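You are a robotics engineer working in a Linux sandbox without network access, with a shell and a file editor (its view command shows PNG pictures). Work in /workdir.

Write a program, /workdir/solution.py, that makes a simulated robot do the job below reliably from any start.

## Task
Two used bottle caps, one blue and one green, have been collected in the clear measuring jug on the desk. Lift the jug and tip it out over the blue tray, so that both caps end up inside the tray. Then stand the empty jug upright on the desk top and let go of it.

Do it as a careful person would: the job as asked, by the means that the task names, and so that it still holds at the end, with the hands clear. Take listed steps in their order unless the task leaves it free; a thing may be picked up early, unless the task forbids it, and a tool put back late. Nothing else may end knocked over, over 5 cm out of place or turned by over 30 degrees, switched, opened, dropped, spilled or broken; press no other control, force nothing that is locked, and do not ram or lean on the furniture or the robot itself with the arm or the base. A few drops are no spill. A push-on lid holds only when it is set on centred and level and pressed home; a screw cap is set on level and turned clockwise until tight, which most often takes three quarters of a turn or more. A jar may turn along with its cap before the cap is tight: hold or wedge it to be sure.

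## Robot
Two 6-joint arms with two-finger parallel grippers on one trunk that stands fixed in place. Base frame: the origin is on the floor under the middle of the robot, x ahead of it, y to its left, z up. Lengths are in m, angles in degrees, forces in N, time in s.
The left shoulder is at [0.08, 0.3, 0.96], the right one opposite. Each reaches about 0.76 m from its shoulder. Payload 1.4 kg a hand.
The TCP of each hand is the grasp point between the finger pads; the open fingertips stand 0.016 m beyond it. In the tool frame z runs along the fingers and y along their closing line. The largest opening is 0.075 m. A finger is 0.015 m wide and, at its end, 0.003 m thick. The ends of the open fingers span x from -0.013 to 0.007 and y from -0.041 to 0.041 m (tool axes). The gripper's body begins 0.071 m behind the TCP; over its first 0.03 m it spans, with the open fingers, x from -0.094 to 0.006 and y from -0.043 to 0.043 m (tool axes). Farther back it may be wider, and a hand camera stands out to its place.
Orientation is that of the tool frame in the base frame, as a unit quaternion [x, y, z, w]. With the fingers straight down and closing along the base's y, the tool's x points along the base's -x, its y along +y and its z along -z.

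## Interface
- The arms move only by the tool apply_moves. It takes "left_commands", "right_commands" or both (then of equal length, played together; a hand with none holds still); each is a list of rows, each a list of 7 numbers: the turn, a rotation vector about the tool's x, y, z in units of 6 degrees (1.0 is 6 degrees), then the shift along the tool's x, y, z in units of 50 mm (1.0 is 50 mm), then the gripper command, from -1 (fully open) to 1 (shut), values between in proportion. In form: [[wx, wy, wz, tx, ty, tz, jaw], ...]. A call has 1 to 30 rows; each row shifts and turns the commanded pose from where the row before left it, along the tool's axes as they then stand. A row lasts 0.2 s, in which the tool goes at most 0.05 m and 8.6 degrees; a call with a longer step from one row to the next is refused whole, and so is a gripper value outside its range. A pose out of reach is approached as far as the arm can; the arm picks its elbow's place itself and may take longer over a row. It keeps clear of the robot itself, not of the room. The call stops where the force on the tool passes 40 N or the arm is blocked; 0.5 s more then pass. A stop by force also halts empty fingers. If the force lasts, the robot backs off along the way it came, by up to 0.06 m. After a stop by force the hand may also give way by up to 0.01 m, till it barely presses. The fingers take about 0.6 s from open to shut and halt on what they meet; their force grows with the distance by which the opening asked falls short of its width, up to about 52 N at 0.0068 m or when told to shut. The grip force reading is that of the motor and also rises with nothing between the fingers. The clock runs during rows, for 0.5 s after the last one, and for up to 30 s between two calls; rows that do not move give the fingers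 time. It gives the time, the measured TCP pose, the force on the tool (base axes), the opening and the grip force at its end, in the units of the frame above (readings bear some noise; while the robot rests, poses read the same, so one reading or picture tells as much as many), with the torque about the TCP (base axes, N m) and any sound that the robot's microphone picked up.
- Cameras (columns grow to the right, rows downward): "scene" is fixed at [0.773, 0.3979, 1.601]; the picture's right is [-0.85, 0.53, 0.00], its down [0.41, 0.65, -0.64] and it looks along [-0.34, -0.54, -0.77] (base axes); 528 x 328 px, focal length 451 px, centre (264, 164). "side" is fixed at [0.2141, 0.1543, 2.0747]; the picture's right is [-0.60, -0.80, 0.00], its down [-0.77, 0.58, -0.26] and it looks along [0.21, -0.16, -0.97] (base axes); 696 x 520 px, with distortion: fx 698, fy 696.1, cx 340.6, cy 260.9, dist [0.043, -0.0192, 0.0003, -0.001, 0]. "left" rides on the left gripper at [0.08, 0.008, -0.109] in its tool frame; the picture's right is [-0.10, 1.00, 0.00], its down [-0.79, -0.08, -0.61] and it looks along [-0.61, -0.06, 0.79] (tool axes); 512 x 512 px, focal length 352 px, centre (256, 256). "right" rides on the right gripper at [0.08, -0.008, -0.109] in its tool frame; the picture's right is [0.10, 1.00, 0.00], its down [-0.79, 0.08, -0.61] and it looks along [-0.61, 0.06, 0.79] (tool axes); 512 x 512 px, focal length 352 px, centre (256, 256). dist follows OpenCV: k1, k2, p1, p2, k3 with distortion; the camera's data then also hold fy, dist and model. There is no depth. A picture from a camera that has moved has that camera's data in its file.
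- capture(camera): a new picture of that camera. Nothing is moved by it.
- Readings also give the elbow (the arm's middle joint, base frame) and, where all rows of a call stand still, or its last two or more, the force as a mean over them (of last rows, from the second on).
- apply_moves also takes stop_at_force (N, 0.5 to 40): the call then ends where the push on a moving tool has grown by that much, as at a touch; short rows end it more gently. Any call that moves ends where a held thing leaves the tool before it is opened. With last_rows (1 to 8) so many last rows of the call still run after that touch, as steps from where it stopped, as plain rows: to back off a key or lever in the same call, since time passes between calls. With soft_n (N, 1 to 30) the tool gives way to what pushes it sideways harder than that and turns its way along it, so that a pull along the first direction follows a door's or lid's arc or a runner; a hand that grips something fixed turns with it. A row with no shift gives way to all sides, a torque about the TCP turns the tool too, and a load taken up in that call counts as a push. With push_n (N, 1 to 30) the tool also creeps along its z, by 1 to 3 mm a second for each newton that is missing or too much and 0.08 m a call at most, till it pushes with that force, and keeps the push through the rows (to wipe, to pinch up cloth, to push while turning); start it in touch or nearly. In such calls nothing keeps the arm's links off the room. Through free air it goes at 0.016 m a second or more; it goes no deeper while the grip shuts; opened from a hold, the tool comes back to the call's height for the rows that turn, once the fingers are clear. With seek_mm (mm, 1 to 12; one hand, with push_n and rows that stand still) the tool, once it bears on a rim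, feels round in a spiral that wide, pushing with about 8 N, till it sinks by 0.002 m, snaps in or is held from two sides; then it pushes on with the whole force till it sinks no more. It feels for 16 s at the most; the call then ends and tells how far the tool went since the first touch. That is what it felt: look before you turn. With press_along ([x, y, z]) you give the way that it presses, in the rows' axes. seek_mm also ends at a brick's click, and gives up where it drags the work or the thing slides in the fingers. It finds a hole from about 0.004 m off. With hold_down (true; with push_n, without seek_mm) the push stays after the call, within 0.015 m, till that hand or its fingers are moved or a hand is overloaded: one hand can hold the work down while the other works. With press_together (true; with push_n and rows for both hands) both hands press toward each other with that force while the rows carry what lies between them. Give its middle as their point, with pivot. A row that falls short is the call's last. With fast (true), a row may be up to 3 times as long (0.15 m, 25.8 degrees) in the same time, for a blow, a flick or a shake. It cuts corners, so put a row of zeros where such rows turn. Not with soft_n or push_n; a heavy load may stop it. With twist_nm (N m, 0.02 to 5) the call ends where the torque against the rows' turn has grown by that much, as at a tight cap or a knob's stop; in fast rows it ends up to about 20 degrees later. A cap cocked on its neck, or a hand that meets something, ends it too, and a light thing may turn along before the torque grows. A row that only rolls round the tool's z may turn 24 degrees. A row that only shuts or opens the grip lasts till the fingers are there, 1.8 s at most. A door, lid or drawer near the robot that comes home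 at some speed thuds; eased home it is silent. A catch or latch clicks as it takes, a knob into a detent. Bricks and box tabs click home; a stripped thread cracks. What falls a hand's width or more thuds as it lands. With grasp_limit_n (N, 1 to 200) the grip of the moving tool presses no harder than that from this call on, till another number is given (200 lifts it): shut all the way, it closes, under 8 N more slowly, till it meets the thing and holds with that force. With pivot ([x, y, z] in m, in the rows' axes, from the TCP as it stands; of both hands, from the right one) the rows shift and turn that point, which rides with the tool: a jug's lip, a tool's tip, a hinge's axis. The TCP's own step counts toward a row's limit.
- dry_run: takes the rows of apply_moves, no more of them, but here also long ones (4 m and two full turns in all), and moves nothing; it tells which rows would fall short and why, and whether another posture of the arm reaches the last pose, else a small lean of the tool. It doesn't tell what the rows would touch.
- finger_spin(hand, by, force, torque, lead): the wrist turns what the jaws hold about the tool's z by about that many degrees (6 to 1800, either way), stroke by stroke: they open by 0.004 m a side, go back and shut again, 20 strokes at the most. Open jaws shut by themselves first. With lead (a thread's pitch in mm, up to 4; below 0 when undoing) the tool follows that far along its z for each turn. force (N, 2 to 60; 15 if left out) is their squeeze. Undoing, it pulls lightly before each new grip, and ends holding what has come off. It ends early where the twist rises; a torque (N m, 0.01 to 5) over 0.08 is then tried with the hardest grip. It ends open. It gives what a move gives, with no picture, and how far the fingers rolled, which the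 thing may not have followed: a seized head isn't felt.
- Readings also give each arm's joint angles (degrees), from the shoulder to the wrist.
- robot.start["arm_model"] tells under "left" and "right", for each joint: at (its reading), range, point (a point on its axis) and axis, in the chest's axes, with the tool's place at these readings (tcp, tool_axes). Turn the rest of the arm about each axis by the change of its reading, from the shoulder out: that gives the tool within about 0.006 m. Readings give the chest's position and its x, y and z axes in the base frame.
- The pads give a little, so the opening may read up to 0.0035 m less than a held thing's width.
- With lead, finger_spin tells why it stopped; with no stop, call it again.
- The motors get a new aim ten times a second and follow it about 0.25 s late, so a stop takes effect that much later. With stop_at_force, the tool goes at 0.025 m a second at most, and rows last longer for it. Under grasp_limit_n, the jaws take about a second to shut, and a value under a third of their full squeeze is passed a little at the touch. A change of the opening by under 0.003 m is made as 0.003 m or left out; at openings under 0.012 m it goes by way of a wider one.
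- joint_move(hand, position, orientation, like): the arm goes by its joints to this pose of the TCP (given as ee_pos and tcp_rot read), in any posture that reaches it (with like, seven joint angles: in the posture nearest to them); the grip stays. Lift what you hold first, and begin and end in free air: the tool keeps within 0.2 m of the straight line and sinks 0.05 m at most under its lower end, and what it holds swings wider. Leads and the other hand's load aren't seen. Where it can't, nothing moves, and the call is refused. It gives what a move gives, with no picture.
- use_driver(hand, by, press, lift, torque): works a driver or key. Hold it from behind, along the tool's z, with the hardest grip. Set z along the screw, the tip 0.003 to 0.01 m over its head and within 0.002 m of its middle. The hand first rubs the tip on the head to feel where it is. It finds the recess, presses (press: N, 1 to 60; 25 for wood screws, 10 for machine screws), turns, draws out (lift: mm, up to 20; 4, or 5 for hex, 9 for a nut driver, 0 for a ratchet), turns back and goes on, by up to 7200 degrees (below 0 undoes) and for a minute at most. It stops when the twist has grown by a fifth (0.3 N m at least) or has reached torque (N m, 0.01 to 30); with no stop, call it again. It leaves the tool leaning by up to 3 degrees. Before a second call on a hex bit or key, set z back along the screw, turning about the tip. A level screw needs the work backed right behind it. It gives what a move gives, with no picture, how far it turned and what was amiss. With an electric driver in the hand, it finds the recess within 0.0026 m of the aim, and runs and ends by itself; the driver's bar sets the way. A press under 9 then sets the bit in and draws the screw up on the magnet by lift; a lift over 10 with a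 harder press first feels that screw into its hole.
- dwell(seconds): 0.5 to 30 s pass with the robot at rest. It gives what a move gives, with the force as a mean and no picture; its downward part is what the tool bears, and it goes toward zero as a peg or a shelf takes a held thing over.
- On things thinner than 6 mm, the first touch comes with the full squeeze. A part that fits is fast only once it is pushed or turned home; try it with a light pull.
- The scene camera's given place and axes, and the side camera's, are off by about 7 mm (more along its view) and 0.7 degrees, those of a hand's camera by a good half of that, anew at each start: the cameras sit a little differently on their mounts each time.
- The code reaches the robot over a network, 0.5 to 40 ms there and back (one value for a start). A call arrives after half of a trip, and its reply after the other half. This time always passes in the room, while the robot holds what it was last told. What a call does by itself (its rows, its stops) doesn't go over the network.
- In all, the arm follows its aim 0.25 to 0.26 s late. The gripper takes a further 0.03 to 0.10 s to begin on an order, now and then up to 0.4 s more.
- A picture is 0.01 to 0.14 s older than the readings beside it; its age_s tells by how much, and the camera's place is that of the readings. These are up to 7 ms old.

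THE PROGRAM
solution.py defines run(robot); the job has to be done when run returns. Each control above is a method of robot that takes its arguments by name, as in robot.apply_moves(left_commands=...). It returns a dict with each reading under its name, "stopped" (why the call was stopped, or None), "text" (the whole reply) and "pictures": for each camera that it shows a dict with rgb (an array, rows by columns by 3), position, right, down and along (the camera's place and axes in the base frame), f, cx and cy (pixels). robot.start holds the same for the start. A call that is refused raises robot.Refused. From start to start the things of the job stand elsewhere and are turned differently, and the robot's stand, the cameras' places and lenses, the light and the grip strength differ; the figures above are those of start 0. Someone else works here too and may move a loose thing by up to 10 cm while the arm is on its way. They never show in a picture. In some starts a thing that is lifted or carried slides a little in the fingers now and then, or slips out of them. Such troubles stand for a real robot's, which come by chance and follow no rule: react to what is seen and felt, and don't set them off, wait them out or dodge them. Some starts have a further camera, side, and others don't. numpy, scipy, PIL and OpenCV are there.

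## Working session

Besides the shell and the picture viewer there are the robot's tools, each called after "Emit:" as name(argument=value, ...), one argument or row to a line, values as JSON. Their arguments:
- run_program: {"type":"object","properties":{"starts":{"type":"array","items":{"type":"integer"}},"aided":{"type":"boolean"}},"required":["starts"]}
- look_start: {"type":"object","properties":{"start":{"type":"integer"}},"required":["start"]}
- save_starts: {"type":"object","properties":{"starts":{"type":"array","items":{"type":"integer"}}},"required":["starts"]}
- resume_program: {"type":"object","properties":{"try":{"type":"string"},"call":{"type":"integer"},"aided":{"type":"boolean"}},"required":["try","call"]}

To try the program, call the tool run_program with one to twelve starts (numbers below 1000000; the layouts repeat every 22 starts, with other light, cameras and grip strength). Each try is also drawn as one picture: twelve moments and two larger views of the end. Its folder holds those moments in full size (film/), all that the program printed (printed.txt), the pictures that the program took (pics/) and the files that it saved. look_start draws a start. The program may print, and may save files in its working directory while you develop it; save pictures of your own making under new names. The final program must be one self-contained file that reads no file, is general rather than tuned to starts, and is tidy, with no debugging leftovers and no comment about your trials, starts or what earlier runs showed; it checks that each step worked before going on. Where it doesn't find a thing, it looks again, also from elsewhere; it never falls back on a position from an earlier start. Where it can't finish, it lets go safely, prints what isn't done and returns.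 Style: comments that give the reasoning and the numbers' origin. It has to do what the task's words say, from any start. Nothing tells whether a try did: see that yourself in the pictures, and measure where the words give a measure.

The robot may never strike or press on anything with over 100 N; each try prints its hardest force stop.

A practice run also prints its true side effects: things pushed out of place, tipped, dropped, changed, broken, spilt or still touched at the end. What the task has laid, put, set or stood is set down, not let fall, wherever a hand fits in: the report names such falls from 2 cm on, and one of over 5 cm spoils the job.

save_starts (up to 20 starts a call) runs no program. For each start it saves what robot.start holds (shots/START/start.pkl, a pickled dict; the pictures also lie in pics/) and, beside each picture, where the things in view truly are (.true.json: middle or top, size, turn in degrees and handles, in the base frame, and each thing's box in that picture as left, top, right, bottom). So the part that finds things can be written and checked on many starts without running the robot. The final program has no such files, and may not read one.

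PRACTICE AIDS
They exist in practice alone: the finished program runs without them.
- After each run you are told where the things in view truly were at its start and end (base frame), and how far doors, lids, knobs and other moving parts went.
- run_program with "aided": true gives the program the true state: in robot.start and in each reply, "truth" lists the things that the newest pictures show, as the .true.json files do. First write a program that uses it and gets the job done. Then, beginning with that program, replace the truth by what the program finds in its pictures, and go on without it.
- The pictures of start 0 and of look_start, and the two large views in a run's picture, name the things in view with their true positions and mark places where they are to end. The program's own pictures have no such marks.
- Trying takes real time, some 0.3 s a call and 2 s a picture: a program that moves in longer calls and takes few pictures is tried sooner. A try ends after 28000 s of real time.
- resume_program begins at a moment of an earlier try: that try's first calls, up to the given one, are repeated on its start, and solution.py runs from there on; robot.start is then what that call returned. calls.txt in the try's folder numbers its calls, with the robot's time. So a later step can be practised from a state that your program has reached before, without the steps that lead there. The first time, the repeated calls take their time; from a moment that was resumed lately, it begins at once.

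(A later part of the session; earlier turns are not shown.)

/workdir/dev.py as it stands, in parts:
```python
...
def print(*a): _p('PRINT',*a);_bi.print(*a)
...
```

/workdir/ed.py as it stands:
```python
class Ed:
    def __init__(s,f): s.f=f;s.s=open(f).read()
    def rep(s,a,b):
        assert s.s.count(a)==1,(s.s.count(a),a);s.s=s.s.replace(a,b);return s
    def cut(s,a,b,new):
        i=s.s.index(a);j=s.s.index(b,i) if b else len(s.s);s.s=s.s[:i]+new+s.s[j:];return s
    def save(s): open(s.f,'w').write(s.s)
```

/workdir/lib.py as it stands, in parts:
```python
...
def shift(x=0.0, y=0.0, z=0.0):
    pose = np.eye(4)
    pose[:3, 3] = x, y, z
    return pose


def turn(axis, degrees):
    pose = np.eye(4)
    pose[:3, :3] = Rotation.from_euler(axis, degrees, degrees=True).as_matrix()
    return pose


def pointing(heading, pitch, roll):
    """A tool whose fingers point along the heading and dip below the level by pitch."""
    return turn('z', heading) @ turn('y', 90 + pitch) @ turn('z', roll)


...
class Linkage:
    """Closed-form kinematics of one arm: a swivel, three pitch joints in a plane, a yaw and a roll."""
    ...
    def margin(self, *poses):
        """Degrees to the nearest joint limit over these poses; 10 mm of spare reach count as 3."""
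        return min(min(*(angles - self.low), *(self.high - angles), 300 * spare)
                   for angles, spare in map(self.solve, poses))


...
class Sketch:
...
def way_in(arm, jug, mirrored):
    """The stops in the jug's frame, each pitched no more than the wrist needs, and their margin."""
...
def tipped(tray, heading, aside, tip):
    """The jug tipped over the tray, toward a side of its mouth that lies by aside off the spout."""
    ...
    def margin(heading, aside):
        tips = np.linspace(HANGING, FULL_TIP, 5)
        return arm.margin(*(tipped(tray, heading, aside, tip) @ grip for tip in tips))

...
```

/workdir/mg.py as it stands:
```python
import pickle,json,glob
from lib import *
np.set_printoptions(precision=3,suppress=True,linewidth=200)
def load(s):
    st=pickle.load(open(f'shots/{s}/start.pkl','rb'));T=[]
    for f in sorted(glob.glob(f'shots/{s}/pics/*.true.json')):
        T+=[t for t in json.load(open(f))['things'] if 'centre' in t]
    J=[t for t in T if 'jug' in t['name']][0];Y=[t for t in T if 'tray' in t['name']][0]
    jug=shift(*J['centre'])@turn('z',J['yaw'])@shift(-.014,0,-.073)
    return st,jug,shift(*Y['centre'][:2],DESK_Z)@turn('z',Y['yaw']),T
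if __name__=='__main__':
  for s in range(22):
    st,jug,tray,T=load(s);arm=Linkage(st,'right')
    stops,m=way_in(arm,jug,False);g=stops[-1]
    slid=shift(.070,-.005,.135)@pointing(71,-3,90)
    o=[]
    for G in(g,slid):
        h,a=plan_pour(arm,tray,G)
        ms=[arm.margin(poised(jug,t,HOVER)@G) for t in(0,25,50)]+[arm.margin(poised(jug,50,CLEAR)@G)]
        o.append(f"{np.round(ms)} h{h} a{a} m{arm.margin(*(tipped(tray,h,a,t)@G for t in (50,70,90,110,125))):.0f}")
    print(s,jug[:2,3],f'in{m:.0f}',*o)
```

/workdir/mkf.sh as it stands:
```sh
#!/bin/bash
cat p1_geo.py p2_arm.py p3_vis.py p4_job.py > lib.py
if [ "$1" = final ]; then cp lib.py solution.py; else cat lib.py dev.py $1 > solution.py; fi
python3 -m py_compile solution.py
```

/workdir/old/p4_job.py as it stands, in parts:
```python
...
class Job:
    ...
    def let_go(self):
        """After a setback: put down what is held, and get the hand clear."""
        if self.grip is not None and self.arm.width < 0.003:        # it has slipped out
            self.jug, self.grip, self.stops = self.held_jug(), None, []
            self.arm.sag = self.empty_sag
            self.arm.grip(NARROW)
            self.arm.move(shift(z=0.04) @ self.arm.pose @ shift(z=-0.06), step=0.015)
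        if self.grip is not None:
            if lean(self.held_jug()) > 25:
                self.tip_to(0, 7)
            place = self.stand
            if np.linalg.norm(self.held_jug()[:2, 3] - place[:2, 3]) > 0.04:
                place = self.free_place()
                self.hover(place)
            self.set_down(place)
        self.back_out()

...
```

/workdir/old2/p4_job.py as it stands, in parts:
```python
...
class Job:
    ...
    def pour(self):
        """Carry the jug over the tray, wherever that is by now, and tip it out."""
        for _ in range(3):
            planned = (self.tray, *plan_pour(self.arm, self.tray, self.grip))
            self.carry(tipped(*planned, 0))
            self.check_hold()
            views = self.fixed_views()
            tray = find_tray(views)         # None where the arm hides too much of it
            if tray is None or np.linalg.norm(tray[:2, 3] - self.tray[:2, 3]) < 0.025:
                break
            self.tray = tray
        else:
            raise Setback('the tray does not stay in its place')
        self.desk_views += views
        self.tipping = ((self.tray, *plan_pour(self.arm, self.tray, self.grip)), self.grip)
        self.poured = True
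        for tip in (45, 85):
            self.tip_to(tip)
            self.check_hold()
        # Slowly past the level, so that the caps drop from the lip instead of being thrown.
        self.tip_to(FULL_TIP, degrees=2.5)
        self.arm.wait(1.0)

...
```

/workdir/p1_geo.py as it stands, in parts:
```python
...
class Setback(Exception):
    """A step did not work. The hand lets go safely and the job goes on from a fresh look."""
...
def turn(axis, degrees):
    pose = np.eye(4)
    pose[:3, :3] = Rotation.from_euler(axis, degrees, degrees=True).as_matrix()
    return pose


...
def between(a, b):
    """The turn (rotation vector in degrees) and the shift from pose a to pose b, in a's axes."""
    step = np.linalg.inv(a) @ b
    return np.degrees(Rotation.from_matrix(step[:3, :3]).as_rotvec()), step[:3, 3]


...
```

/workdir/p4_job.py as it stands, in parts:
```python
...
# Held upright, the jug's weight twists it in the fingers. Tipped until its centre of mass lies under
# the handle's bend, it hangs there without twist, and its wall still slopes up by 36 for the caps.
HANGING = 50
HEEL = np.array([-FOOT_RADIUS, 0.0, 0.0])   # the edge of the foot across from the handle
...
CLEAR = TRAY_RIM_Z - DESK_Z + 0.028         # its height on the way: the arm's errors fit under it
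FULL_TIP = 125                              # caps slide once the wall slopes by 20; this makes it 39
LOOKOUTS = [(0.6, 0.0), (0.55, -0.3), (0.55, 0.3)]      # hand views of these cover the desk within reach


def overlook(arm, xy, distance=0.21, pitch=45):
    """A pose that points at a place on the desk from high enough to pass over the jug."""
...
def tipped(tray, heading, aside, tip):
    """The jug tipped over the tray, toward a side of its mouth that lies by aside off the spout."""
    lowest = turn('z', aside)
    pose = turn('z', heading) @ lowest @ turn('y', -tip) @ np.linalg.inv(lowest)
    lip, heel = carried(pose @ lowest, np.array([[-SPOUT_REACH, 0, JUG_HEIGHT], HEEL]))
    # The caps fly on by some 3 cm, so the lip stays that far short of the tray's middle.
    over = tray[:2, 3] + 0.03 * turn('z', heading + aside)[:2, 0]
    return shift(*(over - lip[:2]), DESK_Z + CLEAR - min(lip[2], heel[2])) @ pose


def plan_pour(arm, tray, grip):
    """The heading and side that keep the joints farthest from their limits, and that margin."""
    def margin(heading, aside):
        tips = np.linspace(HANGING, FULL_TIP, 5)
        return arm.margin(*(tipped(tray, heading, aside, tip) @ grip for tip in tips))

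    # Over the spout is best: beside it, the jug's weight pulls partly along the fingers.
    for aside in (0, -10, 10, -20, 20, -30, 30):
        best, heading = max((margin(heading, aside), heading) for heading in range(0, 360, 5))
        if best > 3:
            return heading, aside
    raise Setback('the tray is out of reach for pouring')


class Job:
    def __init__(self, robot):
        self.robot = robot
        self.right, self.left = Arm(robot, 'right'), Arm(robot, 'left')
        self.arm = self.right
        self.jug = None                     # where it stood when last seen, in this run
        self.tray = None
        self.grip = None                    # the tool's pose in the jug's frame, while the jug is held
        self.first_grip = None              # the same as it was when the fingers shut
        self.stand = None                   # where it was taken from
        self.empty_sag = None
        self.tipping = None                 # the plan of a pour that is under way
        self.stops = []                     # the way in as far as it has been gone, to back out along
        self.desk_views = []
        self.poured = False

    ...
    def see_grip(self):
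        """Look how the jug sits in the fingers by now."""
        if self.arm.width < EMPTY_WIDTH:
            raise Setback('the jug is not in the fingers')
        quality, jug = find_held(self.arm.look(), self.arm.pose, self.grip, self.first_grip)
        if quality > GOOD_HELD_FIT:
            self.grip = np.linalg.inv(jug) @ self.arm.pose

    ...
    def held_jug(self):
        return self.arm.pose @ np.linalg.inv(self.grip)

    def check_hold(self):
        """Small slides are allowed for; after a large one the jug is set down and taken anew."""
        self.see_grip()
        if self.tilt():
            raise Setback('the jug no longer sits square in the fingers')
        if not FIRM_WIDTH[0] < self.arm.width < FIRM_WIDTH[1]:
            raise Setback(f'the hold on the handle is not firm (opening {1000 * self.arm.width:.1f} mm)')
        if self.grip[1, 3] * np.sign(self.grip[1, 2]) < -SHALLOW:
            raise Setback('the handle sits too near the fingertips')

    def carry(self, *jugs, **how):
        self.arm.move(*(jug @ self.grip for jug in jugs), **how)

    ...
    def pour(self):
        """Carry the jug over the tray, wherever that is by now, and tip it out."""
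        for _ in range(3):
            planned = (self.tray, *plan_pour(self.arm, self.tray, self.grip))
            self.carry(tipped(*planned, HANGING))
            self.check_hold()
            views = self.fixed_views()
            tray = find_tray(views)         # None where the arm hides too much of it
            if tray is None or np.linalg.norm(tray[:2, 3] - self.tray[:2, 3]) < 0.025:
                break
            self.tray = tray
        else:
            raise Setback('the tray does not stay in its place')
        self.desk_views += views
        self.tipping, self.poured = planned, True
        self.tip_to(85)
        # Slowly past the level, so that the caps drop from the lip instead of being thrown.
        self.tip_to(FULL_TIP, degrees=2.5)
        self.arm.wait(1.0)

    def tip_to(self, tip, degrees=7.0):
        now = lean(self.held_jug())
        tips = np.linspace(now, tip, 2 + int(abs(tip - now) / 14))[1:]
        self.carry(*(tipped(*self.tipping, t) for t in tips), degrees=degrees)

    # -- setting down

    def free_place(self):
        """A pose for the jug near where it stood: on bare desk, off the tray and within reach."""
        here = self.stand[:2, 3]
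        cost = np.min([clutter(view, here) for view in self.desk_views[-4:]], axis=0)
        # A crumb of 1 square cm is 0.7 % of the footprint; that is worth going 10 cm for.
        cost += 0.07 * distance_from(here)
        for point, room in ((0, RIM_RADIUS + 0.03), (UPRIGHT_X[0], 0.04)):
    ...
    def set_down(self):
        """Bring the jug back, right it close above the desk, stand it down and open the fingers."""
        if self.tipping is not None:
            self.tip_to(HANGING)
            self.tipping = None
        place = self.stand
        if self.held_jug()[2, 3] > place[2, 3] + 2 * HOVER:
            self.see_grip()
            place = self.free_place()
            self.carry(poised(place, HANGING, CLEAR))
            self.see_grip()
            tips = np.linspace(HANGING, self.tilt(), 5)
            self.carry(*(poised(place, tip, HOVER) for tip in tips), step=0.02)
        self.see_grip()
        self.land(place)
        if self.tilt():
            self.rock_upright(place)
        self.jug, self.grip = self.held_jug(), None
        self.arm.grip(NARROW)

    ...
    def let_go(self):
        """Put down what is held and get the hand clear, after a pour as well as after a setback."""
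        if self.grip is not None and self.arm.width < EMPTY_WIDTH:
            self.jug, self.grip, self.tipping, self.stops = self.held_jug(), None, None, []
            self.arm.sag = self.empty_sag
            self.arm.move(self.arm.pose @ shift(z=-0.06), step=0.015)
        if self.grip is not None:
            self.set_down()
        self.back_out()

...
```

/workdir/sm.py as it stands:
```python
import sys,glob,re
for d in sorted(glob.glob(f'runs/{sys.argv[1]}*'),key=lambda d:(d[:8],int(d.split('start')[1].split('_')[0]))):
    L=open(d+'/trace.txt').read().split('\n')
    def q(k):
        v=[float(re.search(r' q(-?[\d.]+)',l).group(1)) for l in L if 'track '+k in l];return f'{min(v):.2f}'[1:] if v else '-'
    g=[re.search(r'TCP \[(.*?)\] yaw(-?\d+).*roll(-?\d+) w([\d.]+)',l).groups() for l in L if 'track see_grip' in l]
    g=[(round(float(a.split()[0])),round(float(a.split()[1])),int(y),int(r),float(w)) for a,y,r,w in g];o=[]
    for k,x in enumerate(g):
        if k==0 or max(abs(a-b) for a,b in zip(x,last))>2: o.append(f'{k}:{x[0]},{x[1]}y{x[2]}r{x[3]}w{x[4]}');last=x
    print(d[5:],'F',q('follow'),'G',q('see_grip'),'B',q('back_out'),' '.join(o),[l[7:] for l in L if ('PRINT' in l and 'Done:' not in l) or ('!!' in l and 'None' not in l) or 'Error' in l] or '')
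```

```bash
cd /workdir; python3 sm.py 026; grep -E "move|PRINT|see_grip" runs/026_start75/trace.txt | sed -n '7,34p' | cut -c1-190
```

```text
026_start68 F .71 G .70 B .66 0:72,-4y81r98w11.9 
026_start69 F .53 G .58 B .60 0:73,-4y80r100w12.2 
026_start70 F .59 G .67 B .52 0:73,-4y81r98w11.6 1:74,-8y79r98w11.6 2:74,-4y78r96w10.9 3:72,-11y76r89w9.2 5:70,-16y72r89w9.2 
026_start71 F .56 G .56 B .59 0:74,-3y83r100w12.1 1:85,-2y77r111w13.0 2:80,-6y72r111w12.4 3:82,-11y72r107w10.9 5:80,-15y69r107w10.9 
026_start72 F .68 G .72 B .62 0:73,-3y81r99w12.0 1:74,-7y78r99w12.0 2:74,-4y81r99w12.0 3:74,-4y75r96w11.0 4:74,-5y72r93w10.3 
026_start73 F .64 G .74 B .68 0:73,-2y83r100w12.3 
026_start74 F .66 G .75 B .60 0:73,-1y80r99w12.5 
026_start75 F .62 G .61 B .55 0:75,-4y75r97w11.2 1:77,-8y72r109w12.6 2:70,-14y71r110w12.6 3:80,-5y72r109w12.6 4:80,-8y68r106w11.5 5:78,-11y70r107w11.2 6:74,-3y82r100w12.2 9:74,-4y75r95w10.8 ['PRINT Setback: the handle sits too near the fingertips.']
026_start76 F .56 G .56 B .60 0:75,-3y81r99w12.0 
026_start77 F .45 G .57 B .57 0:73,-4y80r100w12.0 
026_start78 F .66 G .67 B .63 0:74,-4y81r100w12.1 2:73,-5y75r95w10.9 3:72,-5y72r93w10.2 
026_start79 F .56 G .64 B .55 0:72,-2y83r100w12.5 
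  21.8 #14 move take<work<run r [669.4 -24.2 895.8] err [ 0.1 -1.4  0.2] [-0.   0.1  0.3] sag [-0.  -0.1 -0.3  0.6 -0.1 -0. ] m20 w41.0 F0.1
  25.0    track see_grip<check_hold<take q0.70 [654.8  51.7 762.3] h-80 l3.4 TCP [ 74.8  -4.5 134. ] yaw75 pit-2 roll97 w11.2
  30.6 #18 move carry<take<work r [668.  -23.4 930.4] err [ -1.4  -1.7 -24.6] [ 2.9 -0.3 -3.3] sag [ 0.  -1.  -0.8 -1.6 -0.   0.2] m24 w11.2 F59.2
  33.4 #19 move carry<take<work r [ 669.8  -19.7 1016.3] err [-1.5  0.   0.6] [ 0.4 -0.1  0.1] sag [-0.1 -0.9 -1.1 -1.7  0.3  0.1] m28 w12.6 F58.7
  33.4    track see_grip<check_hold<take q0.64 [ 680.2 -106.8  889. ] h-78 l64.4 TCP [ 77.   -7.6 134.5] yaw72 pit5 roll109 w12.6
  40.5 #21 move carry<pour<work r [ 444.7 -238.6 1015.4] err [ 0.8 -0.9  8.9] [-1.1 -0.3 -0.2] sag [ 0.2 -0.4 -0.4 -2.  -0.2  0.3] m18 w12.6 F59.4
  40.5    track see_grip<check_hold<pour q0.61 [ 443.8 -302.8  886. ] h-54 l51.9 TCP [ 69.6 -13.5 134.6] yaw71 pit5 roll110 w12.6
  40.5 PRINT Setback: the handle sits too near the fingertips.
  40.5    track see_grip<set_down<let_go q0.62 [ 428.2 -294.2  878.7] h-56 l50.0 TCP [ 80.5  -4.9 134.1] yaw72 pit4 roll109 w12.6
  51.3 #24 move carry<set_down<let_go r [ 623.1   91.8 1020.8] err [-2.3  0.5 -6.8] [ 0.4 -0.1 -0.4] sag [ 0.  -0.6 -0.9 -1.3  0.2  0.4] m16 w11.5 F58.6
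  51.3    track see_grip<set_down<let_go q0.61 [621.9  41.9 866.4] h-81 l49.7 TCP [ 79.6  -8.1 133.9] yaw68 pit3 roll106 w11.5
  58.5 #26 move carry<set_down<let_go r [618.3  87.1 910.5] err [-0.6  1.5 -1.1] [ 0.3  0.2 -0.7] sag [-0.  -0.5 -0.9 -1.6  0.1  0.6] m7 w11.2 F58.9
  58.5    track see_grip<set_down<let_go q0.66 [622.5 160.5 771.3] h-89 l3.7 TCP [ 78.5 -11.4 134.1] yaw70 pit2 roll107 w11.2
  63.8 #28 move carry<land<set_down r [614.8  87.6 895.7] err [1.  0.3 1.9] [ 0.  -0.  -0.1] sag [-0.  -0.5 -0.9 -1.6  0.1  0.6] m8 w11.2 F58.9
  64.9 #29 move carry<land<set_down r [614.8  87.6 887.7] err [-0.3  0.8  7.2] [-0.1  0.   0.7] sag [-0.  -0.1 -0.3  0.6 -0.1 -0. ] m8 w11.2 F59.5
  70.2 #32 move back_out<let_go<work r [589.9  90.  897.4] err [ 2.3 -0.2 -0.5] [ 0.4 -0.2 -0.1] sag [ 0.1 -0.1  0.3 -0.7 -0.1 -0.3] m19 w41.0 F0.1
  72.1 #33 move back_out<let_go<work r [495.7 111.8 948. ] err [-0.9 -0.3 -1. ] [-0.4  0.2 -0.3] sag [ 0.1 -0.1 -0.4  0.5 -0.1  0.2] m4 w41.0 F0.1
  74.4 #36 move travel<look_at<survey r [511.8  79.9 981. ] err [-0.7 -1.4 -0.6] [ 0.2 -0.1  0.4] sag [ 0.1  0.1 -0.8  0.4 -0.  -0.2] m22 w74.9 F0.1
  78.5 #38 move take<work<run r [493.7 106.3 945.6] err [0.8 2.2 1.4] [ 0.1  0.3 -0. ] sag [ 0.1  0.  -0.2  0.  -0.3 -0.1] m6 w74.9 F0.1
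  81.2 #40 move take<work<run r [554.8  94.9 908.1] err [-2.  -2.1 -0.3] [ 0.   0.  -0.1] sag [ 0.1  0.4 -1.1  0.3 -0.4 -0.1] m13 w41.0 F0.1
  83.9 #42 move take<work<run r [589.8  87.8 898.2] err [0.2 0.1 0.6] [ 0.2 -0.2 -0.1] sag [ 0.1  0.6 -1.1 -0.2 -0.3 -0.2] m20 w41.0 F0.2
  86.4 #44 move take<work<run r [605.3  91.5 896.9] err [-0.3  1.5  0.7] [-0.3 -0.   0.2] sag [-0.   0.5 -0.9  0.  -0.1 -0. ] m20 w41.0 F0.1
  89.0 #46 move take<work<run r [623.9  89.7 897.3] err [ 0.3 -0.  -0.6] [-0.2  0.1  0.1] sag [-0.   0.3 -0.8  0.6 -0.2  0.1] m20 w41.0 F0.2
  91.9    track see_grip<check_hold<take q0.70 [619.9 160.8 761.3] h-86 l1.5 TCP [ 73.6  -2.7 134.4] yaw82 pit-2 roll100 w12.2
  94.3 #50 move carry<take<work r [623.4  92.1 931.1] err [ -1.   -1.2 -24.7] [ 2.8 -0.2 -3.3] sag [ 0.  -0.6 -1.  -1.7 -0.3  0.2] m22 w12.2 F58.7
  97.0 #51 move carry<take<work r [ 623.7   94.9 1016. ] err [ 1.9 -1.9 -2.2] [ 0.5 -0.3 -0.2] sag [ 0.2 -1.  -0.8 -1.8 -0.   0.3] m20 w12.2 F59.1
  97.0    track see_grip<check_hold<take q0.73 [629.4  33.8 872.5] h-87 l51.8 TCP [ 74.4  -2.8 133.9] yaw82 pit-1 roll100 w12.2
 101.3 #53 move carry<pour<work r [ 477.1 -211.6 1014.1] err [-1.3 -0.3  8.9] [-0.7 -0.7 -0.8] sag [ 0.2 -0.3 -0.8 -1.9  0.   0.3] m31 w12.2 F59.1
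```

View /workdir/runs/026_start68/film.png

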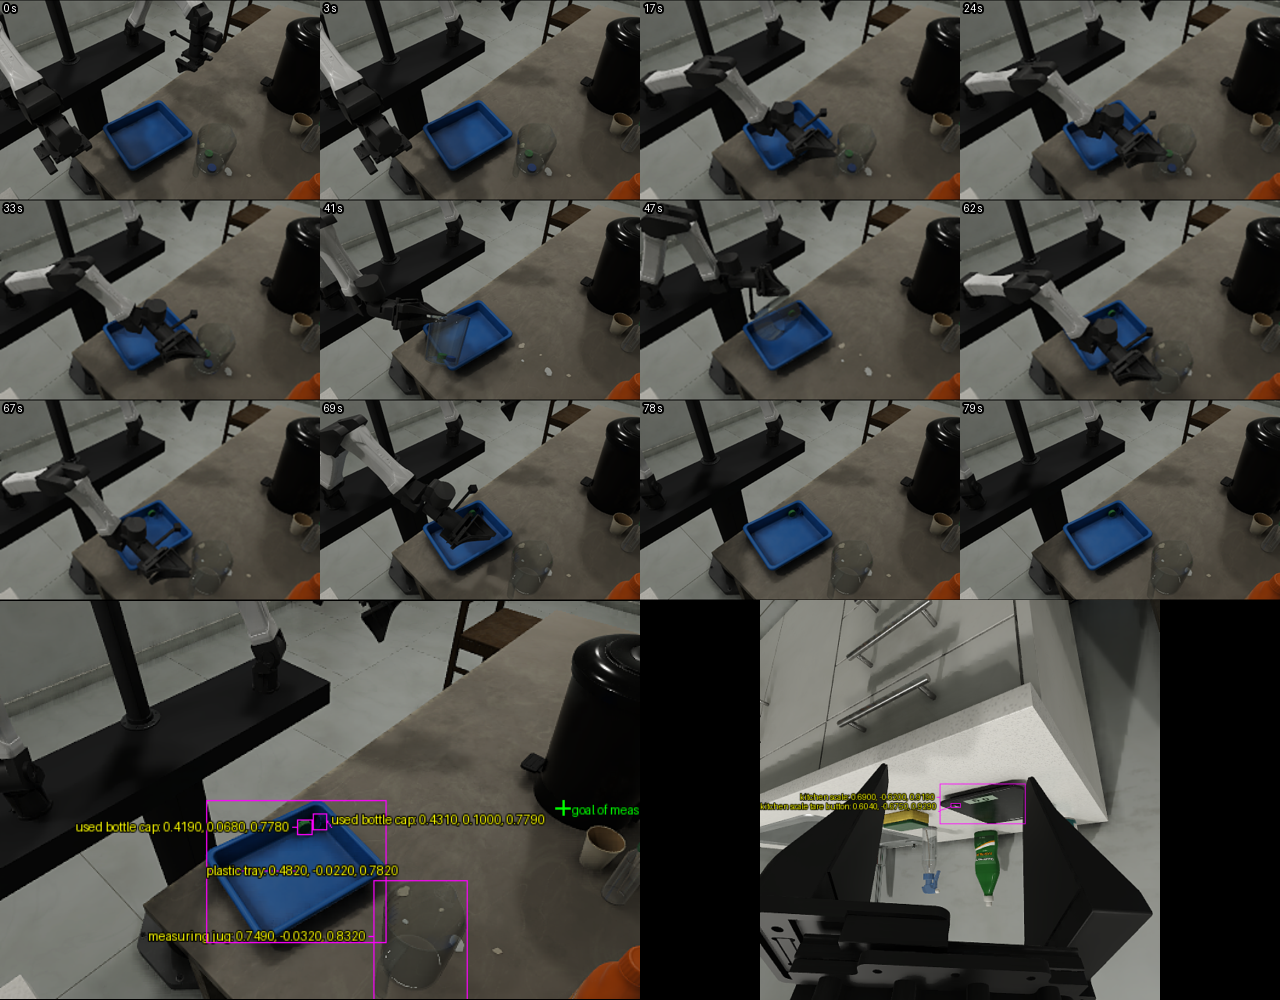

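```bash
cd /workdir && python3 - <<'E'
from mg import *
import lib
for s in range(22):
    st,jug,tray,T=load(s);arm=Linkage(st,'right')
    stops,m=way_in(arm,jug,False);g=stops[-1]@turn('x',0)
    g=shift(.0735,-.003,.135)@pointing(81,-np.degrees(np.arcsin(g[2,2]))-1,100)
    o=[]
    for a in(30,20,10,0,-10):
        m,h=max((arm.margin(*(tipped(tray,h,a,t)@g for t in (50,69,88,106,125))),h) for h in range(200,400,5))
        up=[np.degrees(np.arcsin((tipped(tray,h,a,t)@g)[2,2])) for t in(90,125)]
        o.append(f"a{a}:h{h} m{m:.0f} up{up[0]:.0f}")
    print(s,tray[:2,3],' | '.join(o))
print(arm.low,arm.high)
E
```

```text
0 [ 0.452 -0.026] a30:h280 m-58 up39 | a20:h290 m-41 up29 | a10:h300 m-20 up19 | a0:h300 m2 up9 | a-10:h290 m25 up-1
1 [0.445 0.015] a30:h285 m-54 up39 | a20:h295 m-37 up29 | a10:h305 m-16 up19 | a0:h305 m5 up9 | a-10:h285 m27 up-1
2 [ 0.482 -0.022] a30:h275 m-52 up39 | a20:h290 m-35 up29 | a10:h300 m-15 up19 | a0:h300 m6 up9 | a-10:h280 m28 up-1
3 [0.489 0.014] a30:h280 m-46 up39 | a20:h290 m-30 up29 | a10:h305 m-11 up19 | a0:h305 m9 up9 | a-10:h285 m30 up-1
4 [0.416 0.079] a30:h290 m-48 up39 | a20:h300 m-33 up29 | a10:h315 m-13 up19 | a0:h315 m7 up9 | a-10:h295 m29 up-1
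5 [ 0.512 -0.054] a30:h270 m-50 up39 | a20:h285 m-33 up29 | a10:h295 m-14 up19 | a0:h295 m7 up9 | a-10:h270 m29 up-1
6 [0.458 0.065] a30:h285 m-44 up39 | a20:h300 m-29 up29 | a10:h310 m-10 up19 | a0:h310 m10 up9 | a-10:h295 m30 up-1
7 [0.443 0.114] a30:h290 m-39 up39 | a20:h305 m-24 up29 | a10:h315 m-6 up19 | a0:h315 m13 up9 | a-10:h315 m33 up-1
8 [ 0.395 -0.308] a30:h395 m-82 up39 | a20:h380 m-86 up29 | a10:h245 m-61 up19 | a0:h250 m-31 up9 | a-10:h255 m-0 up-1
9 [ 0.408 -0.096] a30:h275 m-78 up39 | a20:h285 m-60 up29 | a10:h290 m-34 up19 | a0:h285 m-5 up9 | a-10:h300 m17 up-1
10 [0.397 0.14 ] a30:h295 m-41 up39 | a20:h310 m-26 up29 | a10:h320 m-7 up19 | a0:h320 m12 up9 | a-10:h320 m32 up-1
11 [0.456 0.071] a30:h285 m-44 up39 | a20:h300 m-28 up29 | a10:h310 m-9 up19 | a0:h310 m10 up9 | a-10:h310 m31 up-1
12 [0.478 0.034] a30:h285 m-45 up39 | a20:h295 m-29 up29 | a10:h305 m-10 up19 | a0:h305 m9 up9 | a-10:h290 m30 up-1
13 [0.453 0.001] a30:h280 m-54 up39 | a20:h295 m-37 up29 | a10:h305 m-17 up19 | a0:h300 m4 up9 | a-10:h285 m27 up-1
14 [0.385 0.052] a30:h290 m-58 up39 | a20:h300 m-41 up29 | a10:h315 m-20 up19 | a0:h310 m3 up9 | a-10:h300 m26 up-1
15 [ 0.504 -0.103] a30:h265 m-56 up39 | a20:h280 m-39 up29 | a10:h290 m-18 up19 | a0:h290 m3 up9 | a-10:h275 m26 up-1
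16 [0.459 0.081] a30:h290 m-42 up39 | a20:h300 m-26 up29 | a10:h310 m-8 up19 | a0:h310 m11 up9 | a-10:h310 m31 up-1
17 [0.466 0.048] a30:h285 m-45 up39 | a20:h295 m-30 up29 | a10:h310 m-11 up19 | a0:h305 m9 up9 | a-10:h295 m30 up-1
18 [ 0.46  -0.048] a30:h275 m-59 up39 | a20:h285 m-42 up29 | a10:h295 m-21 up19 | a0:h295 m2 up9 | a-10:h285 m25 up-1
19 [ 0.515 -0.069] a30:h270 m-50 up39 | a20:h280 m-34 up29 | a10:h295 m-14 up19 | a0:h290 m6 up9 | a-10:h270 m28 up-1
20 [0.508 0.102] a30:h285 m-32 up39 | a20:h300 m-17 up29 | a10:h310 m0 up19 | a0:h310 m18 up9 | a-10:h310 m37 up-1
21 [ 0.406 -0.121] a30:h365 m-83 up39 | a20:h285 m-64 up29 | a10:h290 m-38 up19 | a0:h280 m-7 up9 | a-10:h305 m15 up-1
[-147.997 -177.992    2.     -74.233  -87.999 -118.   ] [173.003  28.008 161.231 101.767  88.001 118.   ]
```

```bash
cd /workdir && python3 - <<'E'
from ed import Ed
e=Ed('p1_geo.py')
e.rep("Rotation.from_euler(axis, degrees, degrees=True).as_matrix()","cv2.Rodrigues(np.radians(degrees) * np.eye(3)['xyz'.index(axis)])[0]")
e.save()
e=Ed('p4_job.py')
e.rep("still slopes up by 36 for the caps.\nHANGING = 50","still slopes up by 31 for the caps.\nHANGING = 55")
e.cut("FULL_TIP = 125","LOOKOUTS",'''FULL_TIP = 125                              # caps slide once the wall slopes by 20; this makes it 39
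# The pour, a tip for each row: up to the level, on at half that speed so that the caps are not
# thrown, a pause for them to slide out, and back.
POUR = np.r_[HANGING:90:7, 90:FULL_TIP:3.5, [FULL_TIP] * 4, FULL_TIP:HANGING:-7, HANGING][1:]
''')
e.rep('''    # The caps fly on by some 3 cm, so the lip stays that far short of the tray's middle.
    over = tray[:2, 3] + 0.03 *''','''    # The caps fly on by some 5 cm, so the lip stays that far short of the tray's middle.
    over = tray[:2, 3] + 0.05 *''')
e.cut("def plan_pour","class Job",'''def plan_pour(arm, tray, grip):
    """The jug's heading and the side of its mouth to pour over, within the joints' limits."""
    def margin(heading, aside):
        tips = np.linspace(HANGING, FULL_TIP, 5)
        return arm.margin(*(tipped(tray, heading, aside, tip) @ grip for tip in tips))

    # The more the fingers point upward, the less the jug's weight draws it toward their tips.
    for aside in sorted(range(-30, 31, 5), key=lambda aside: -(tipped(tray, 0, aside, 90) @ grip)[2, 2]):
        best, heading = max((margin(heading, aside), heading) for heading in range(0, 360, 10))
        if best > 3:
            return heading, aside
    raise Setback('the tray is out of reach for pouring')


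''')
e.rep("        self.tipping = None                 # the plan of a pour that is under way\n","")
e.cut("        self.tipping, self.poured = planned, True","    # -- setting down",'''        self.poured = True
        self.carry(*(tipped(*planned, tip) for tip in POUR), step=0.04, degrees=8.0)

''')
e.rep('''        if self.tipping is not None:
            self.tip_to(HANGING)
            self.tipping = None
''','')
e.rep('''            self.see_grip()
            place = self.free_place()''','''            place = self.free_place()''')
e.rep("self.jug, self.grip, self.tipping, self.stops = self.held_jug(), None, None, []","self.jug, self.grip, self.stops = self.held_jug(), None, []")
e.save()
E
./mkf.sh; python3 - <<'E'
from mg import *
import time
print(POUR,len(POUR))
for s in range(22):
    st,jug,tray,T=load(s);arm=Linkage(st,'right')
    stops,m=way_in(arm,jug,False);g=stops[-1]
    o=[]
    for G in (shift(.0735,-.003,.135)@pointing(81,-np.degrees(np.arcsin(g[2,2]))-1,100),shift(.08,-.005,.135)@pointing(72,4,110)):
        t=time.time();h,a=plan_pour(arm,tray,G);t=time.time()-t
        P=[tipped(tray,h,a,x)@G for x in POUR]
        mx=max(np.linalg.norm(between(p,q)[1]) for p,q in zip(P,P[1:]))
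        o.append(f"a{a} h{h} m{arm.margin(*P):.0f} up{np.degrees(np.arcsin(P[5][2,2])):.0f} step{mx*1000:.0f} {t:.2f}s")
    print(s,' | '.join(o))
E
```

```text
[ 62.   69.   76.   83.   90.   93.5  97.  100.5 104.  107.5 111.  114.5 118.  121.5 125.  125.  125.  125.  125.  118.  111.  104.   97.   90.   83.   76.   69.   62.   55. ] 29
0 a-5 h290 m12 up4 step20 0.17s | a-10 h290 m3 up8 step21 0.19s
1 a0 h300 m3 up9 step20 0.14s | a-10 h290 m5 up8 step21 0.18s
2 a0 h300 m5 up9 step20 0.14s | a-10 h290 m7 up8 step21 0.18s
3 a0 h300 m8 up9 step20 0.15s | a-10 h290 m10 up8 step21 0.18s
4 a0 h310 m7 up9 step20 0.14s | a-10 h300 m8 up8 step21 0.18s
5 a0 h290 m6 up9 step20 0.14s | a-10 h280 m7 up8 step21 0.19s
6 a0 h310 m10 up9 step20 0.14s | a-10 h300 m11 up8 step21 0.18s
7 a5 h310 m3 up14 step20 0.12s | a-5 h310 m5 up13 step21 0.17s
8 a-15 h340 m10 up-6 step20 0.21s | a-20 h340 m9 up-2 step20 0.23s
9 a-5 h280 m7 up4 step20 0.17s | a-15 h290 m4 up3 step20 0.20s
10 a0 h320 m12 up9 step20 0.13s | a-5 h310 m3 up13 step21 0.16s
11 a0 h310 m10 up9 step20 0.14s | a-10 h300 m11 up8 step21 0.19s
12 a0 h300 m8 up9 step20 0.15s | a-10 h300 m10 up8 step21 0.19s
13 a0 h300 m4 up9 step20 0.15s | a-10 h290 m6 up8 step21 0.19s
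14 a-5 h300 m12 up4 step20 0.17s | a-10 h300 m3 up8 step21 0.19s
15 a-5 h280 m13 up4 step20 0.17s | a-10 h280 m4 up8 step21 0.19s
16 a0 h310 m11 up9 step20 0.15s | a-5 h300 m3 up13 step21 0.17s
17 a0 h310 m9 up9 step20 0.14s | a-10 h300 m11 up8 step21 0.19s
18 a-5 h290 m12 up4 step20 0.17s | a-15 h280 m14 up3 step20 0.21s
19 a0 h290 m5 up9 step20 0.15s | a-10 h280 m7 up8 step21 0.19s
20 a5 h310 m9 up14 step20 0.13s | a-5 h310 m11 up13 step21 0.17s
21 a-5 h280 m5 up4 step20 0.17s | a-20 h300 m14 up-2 step20 0.23s
```

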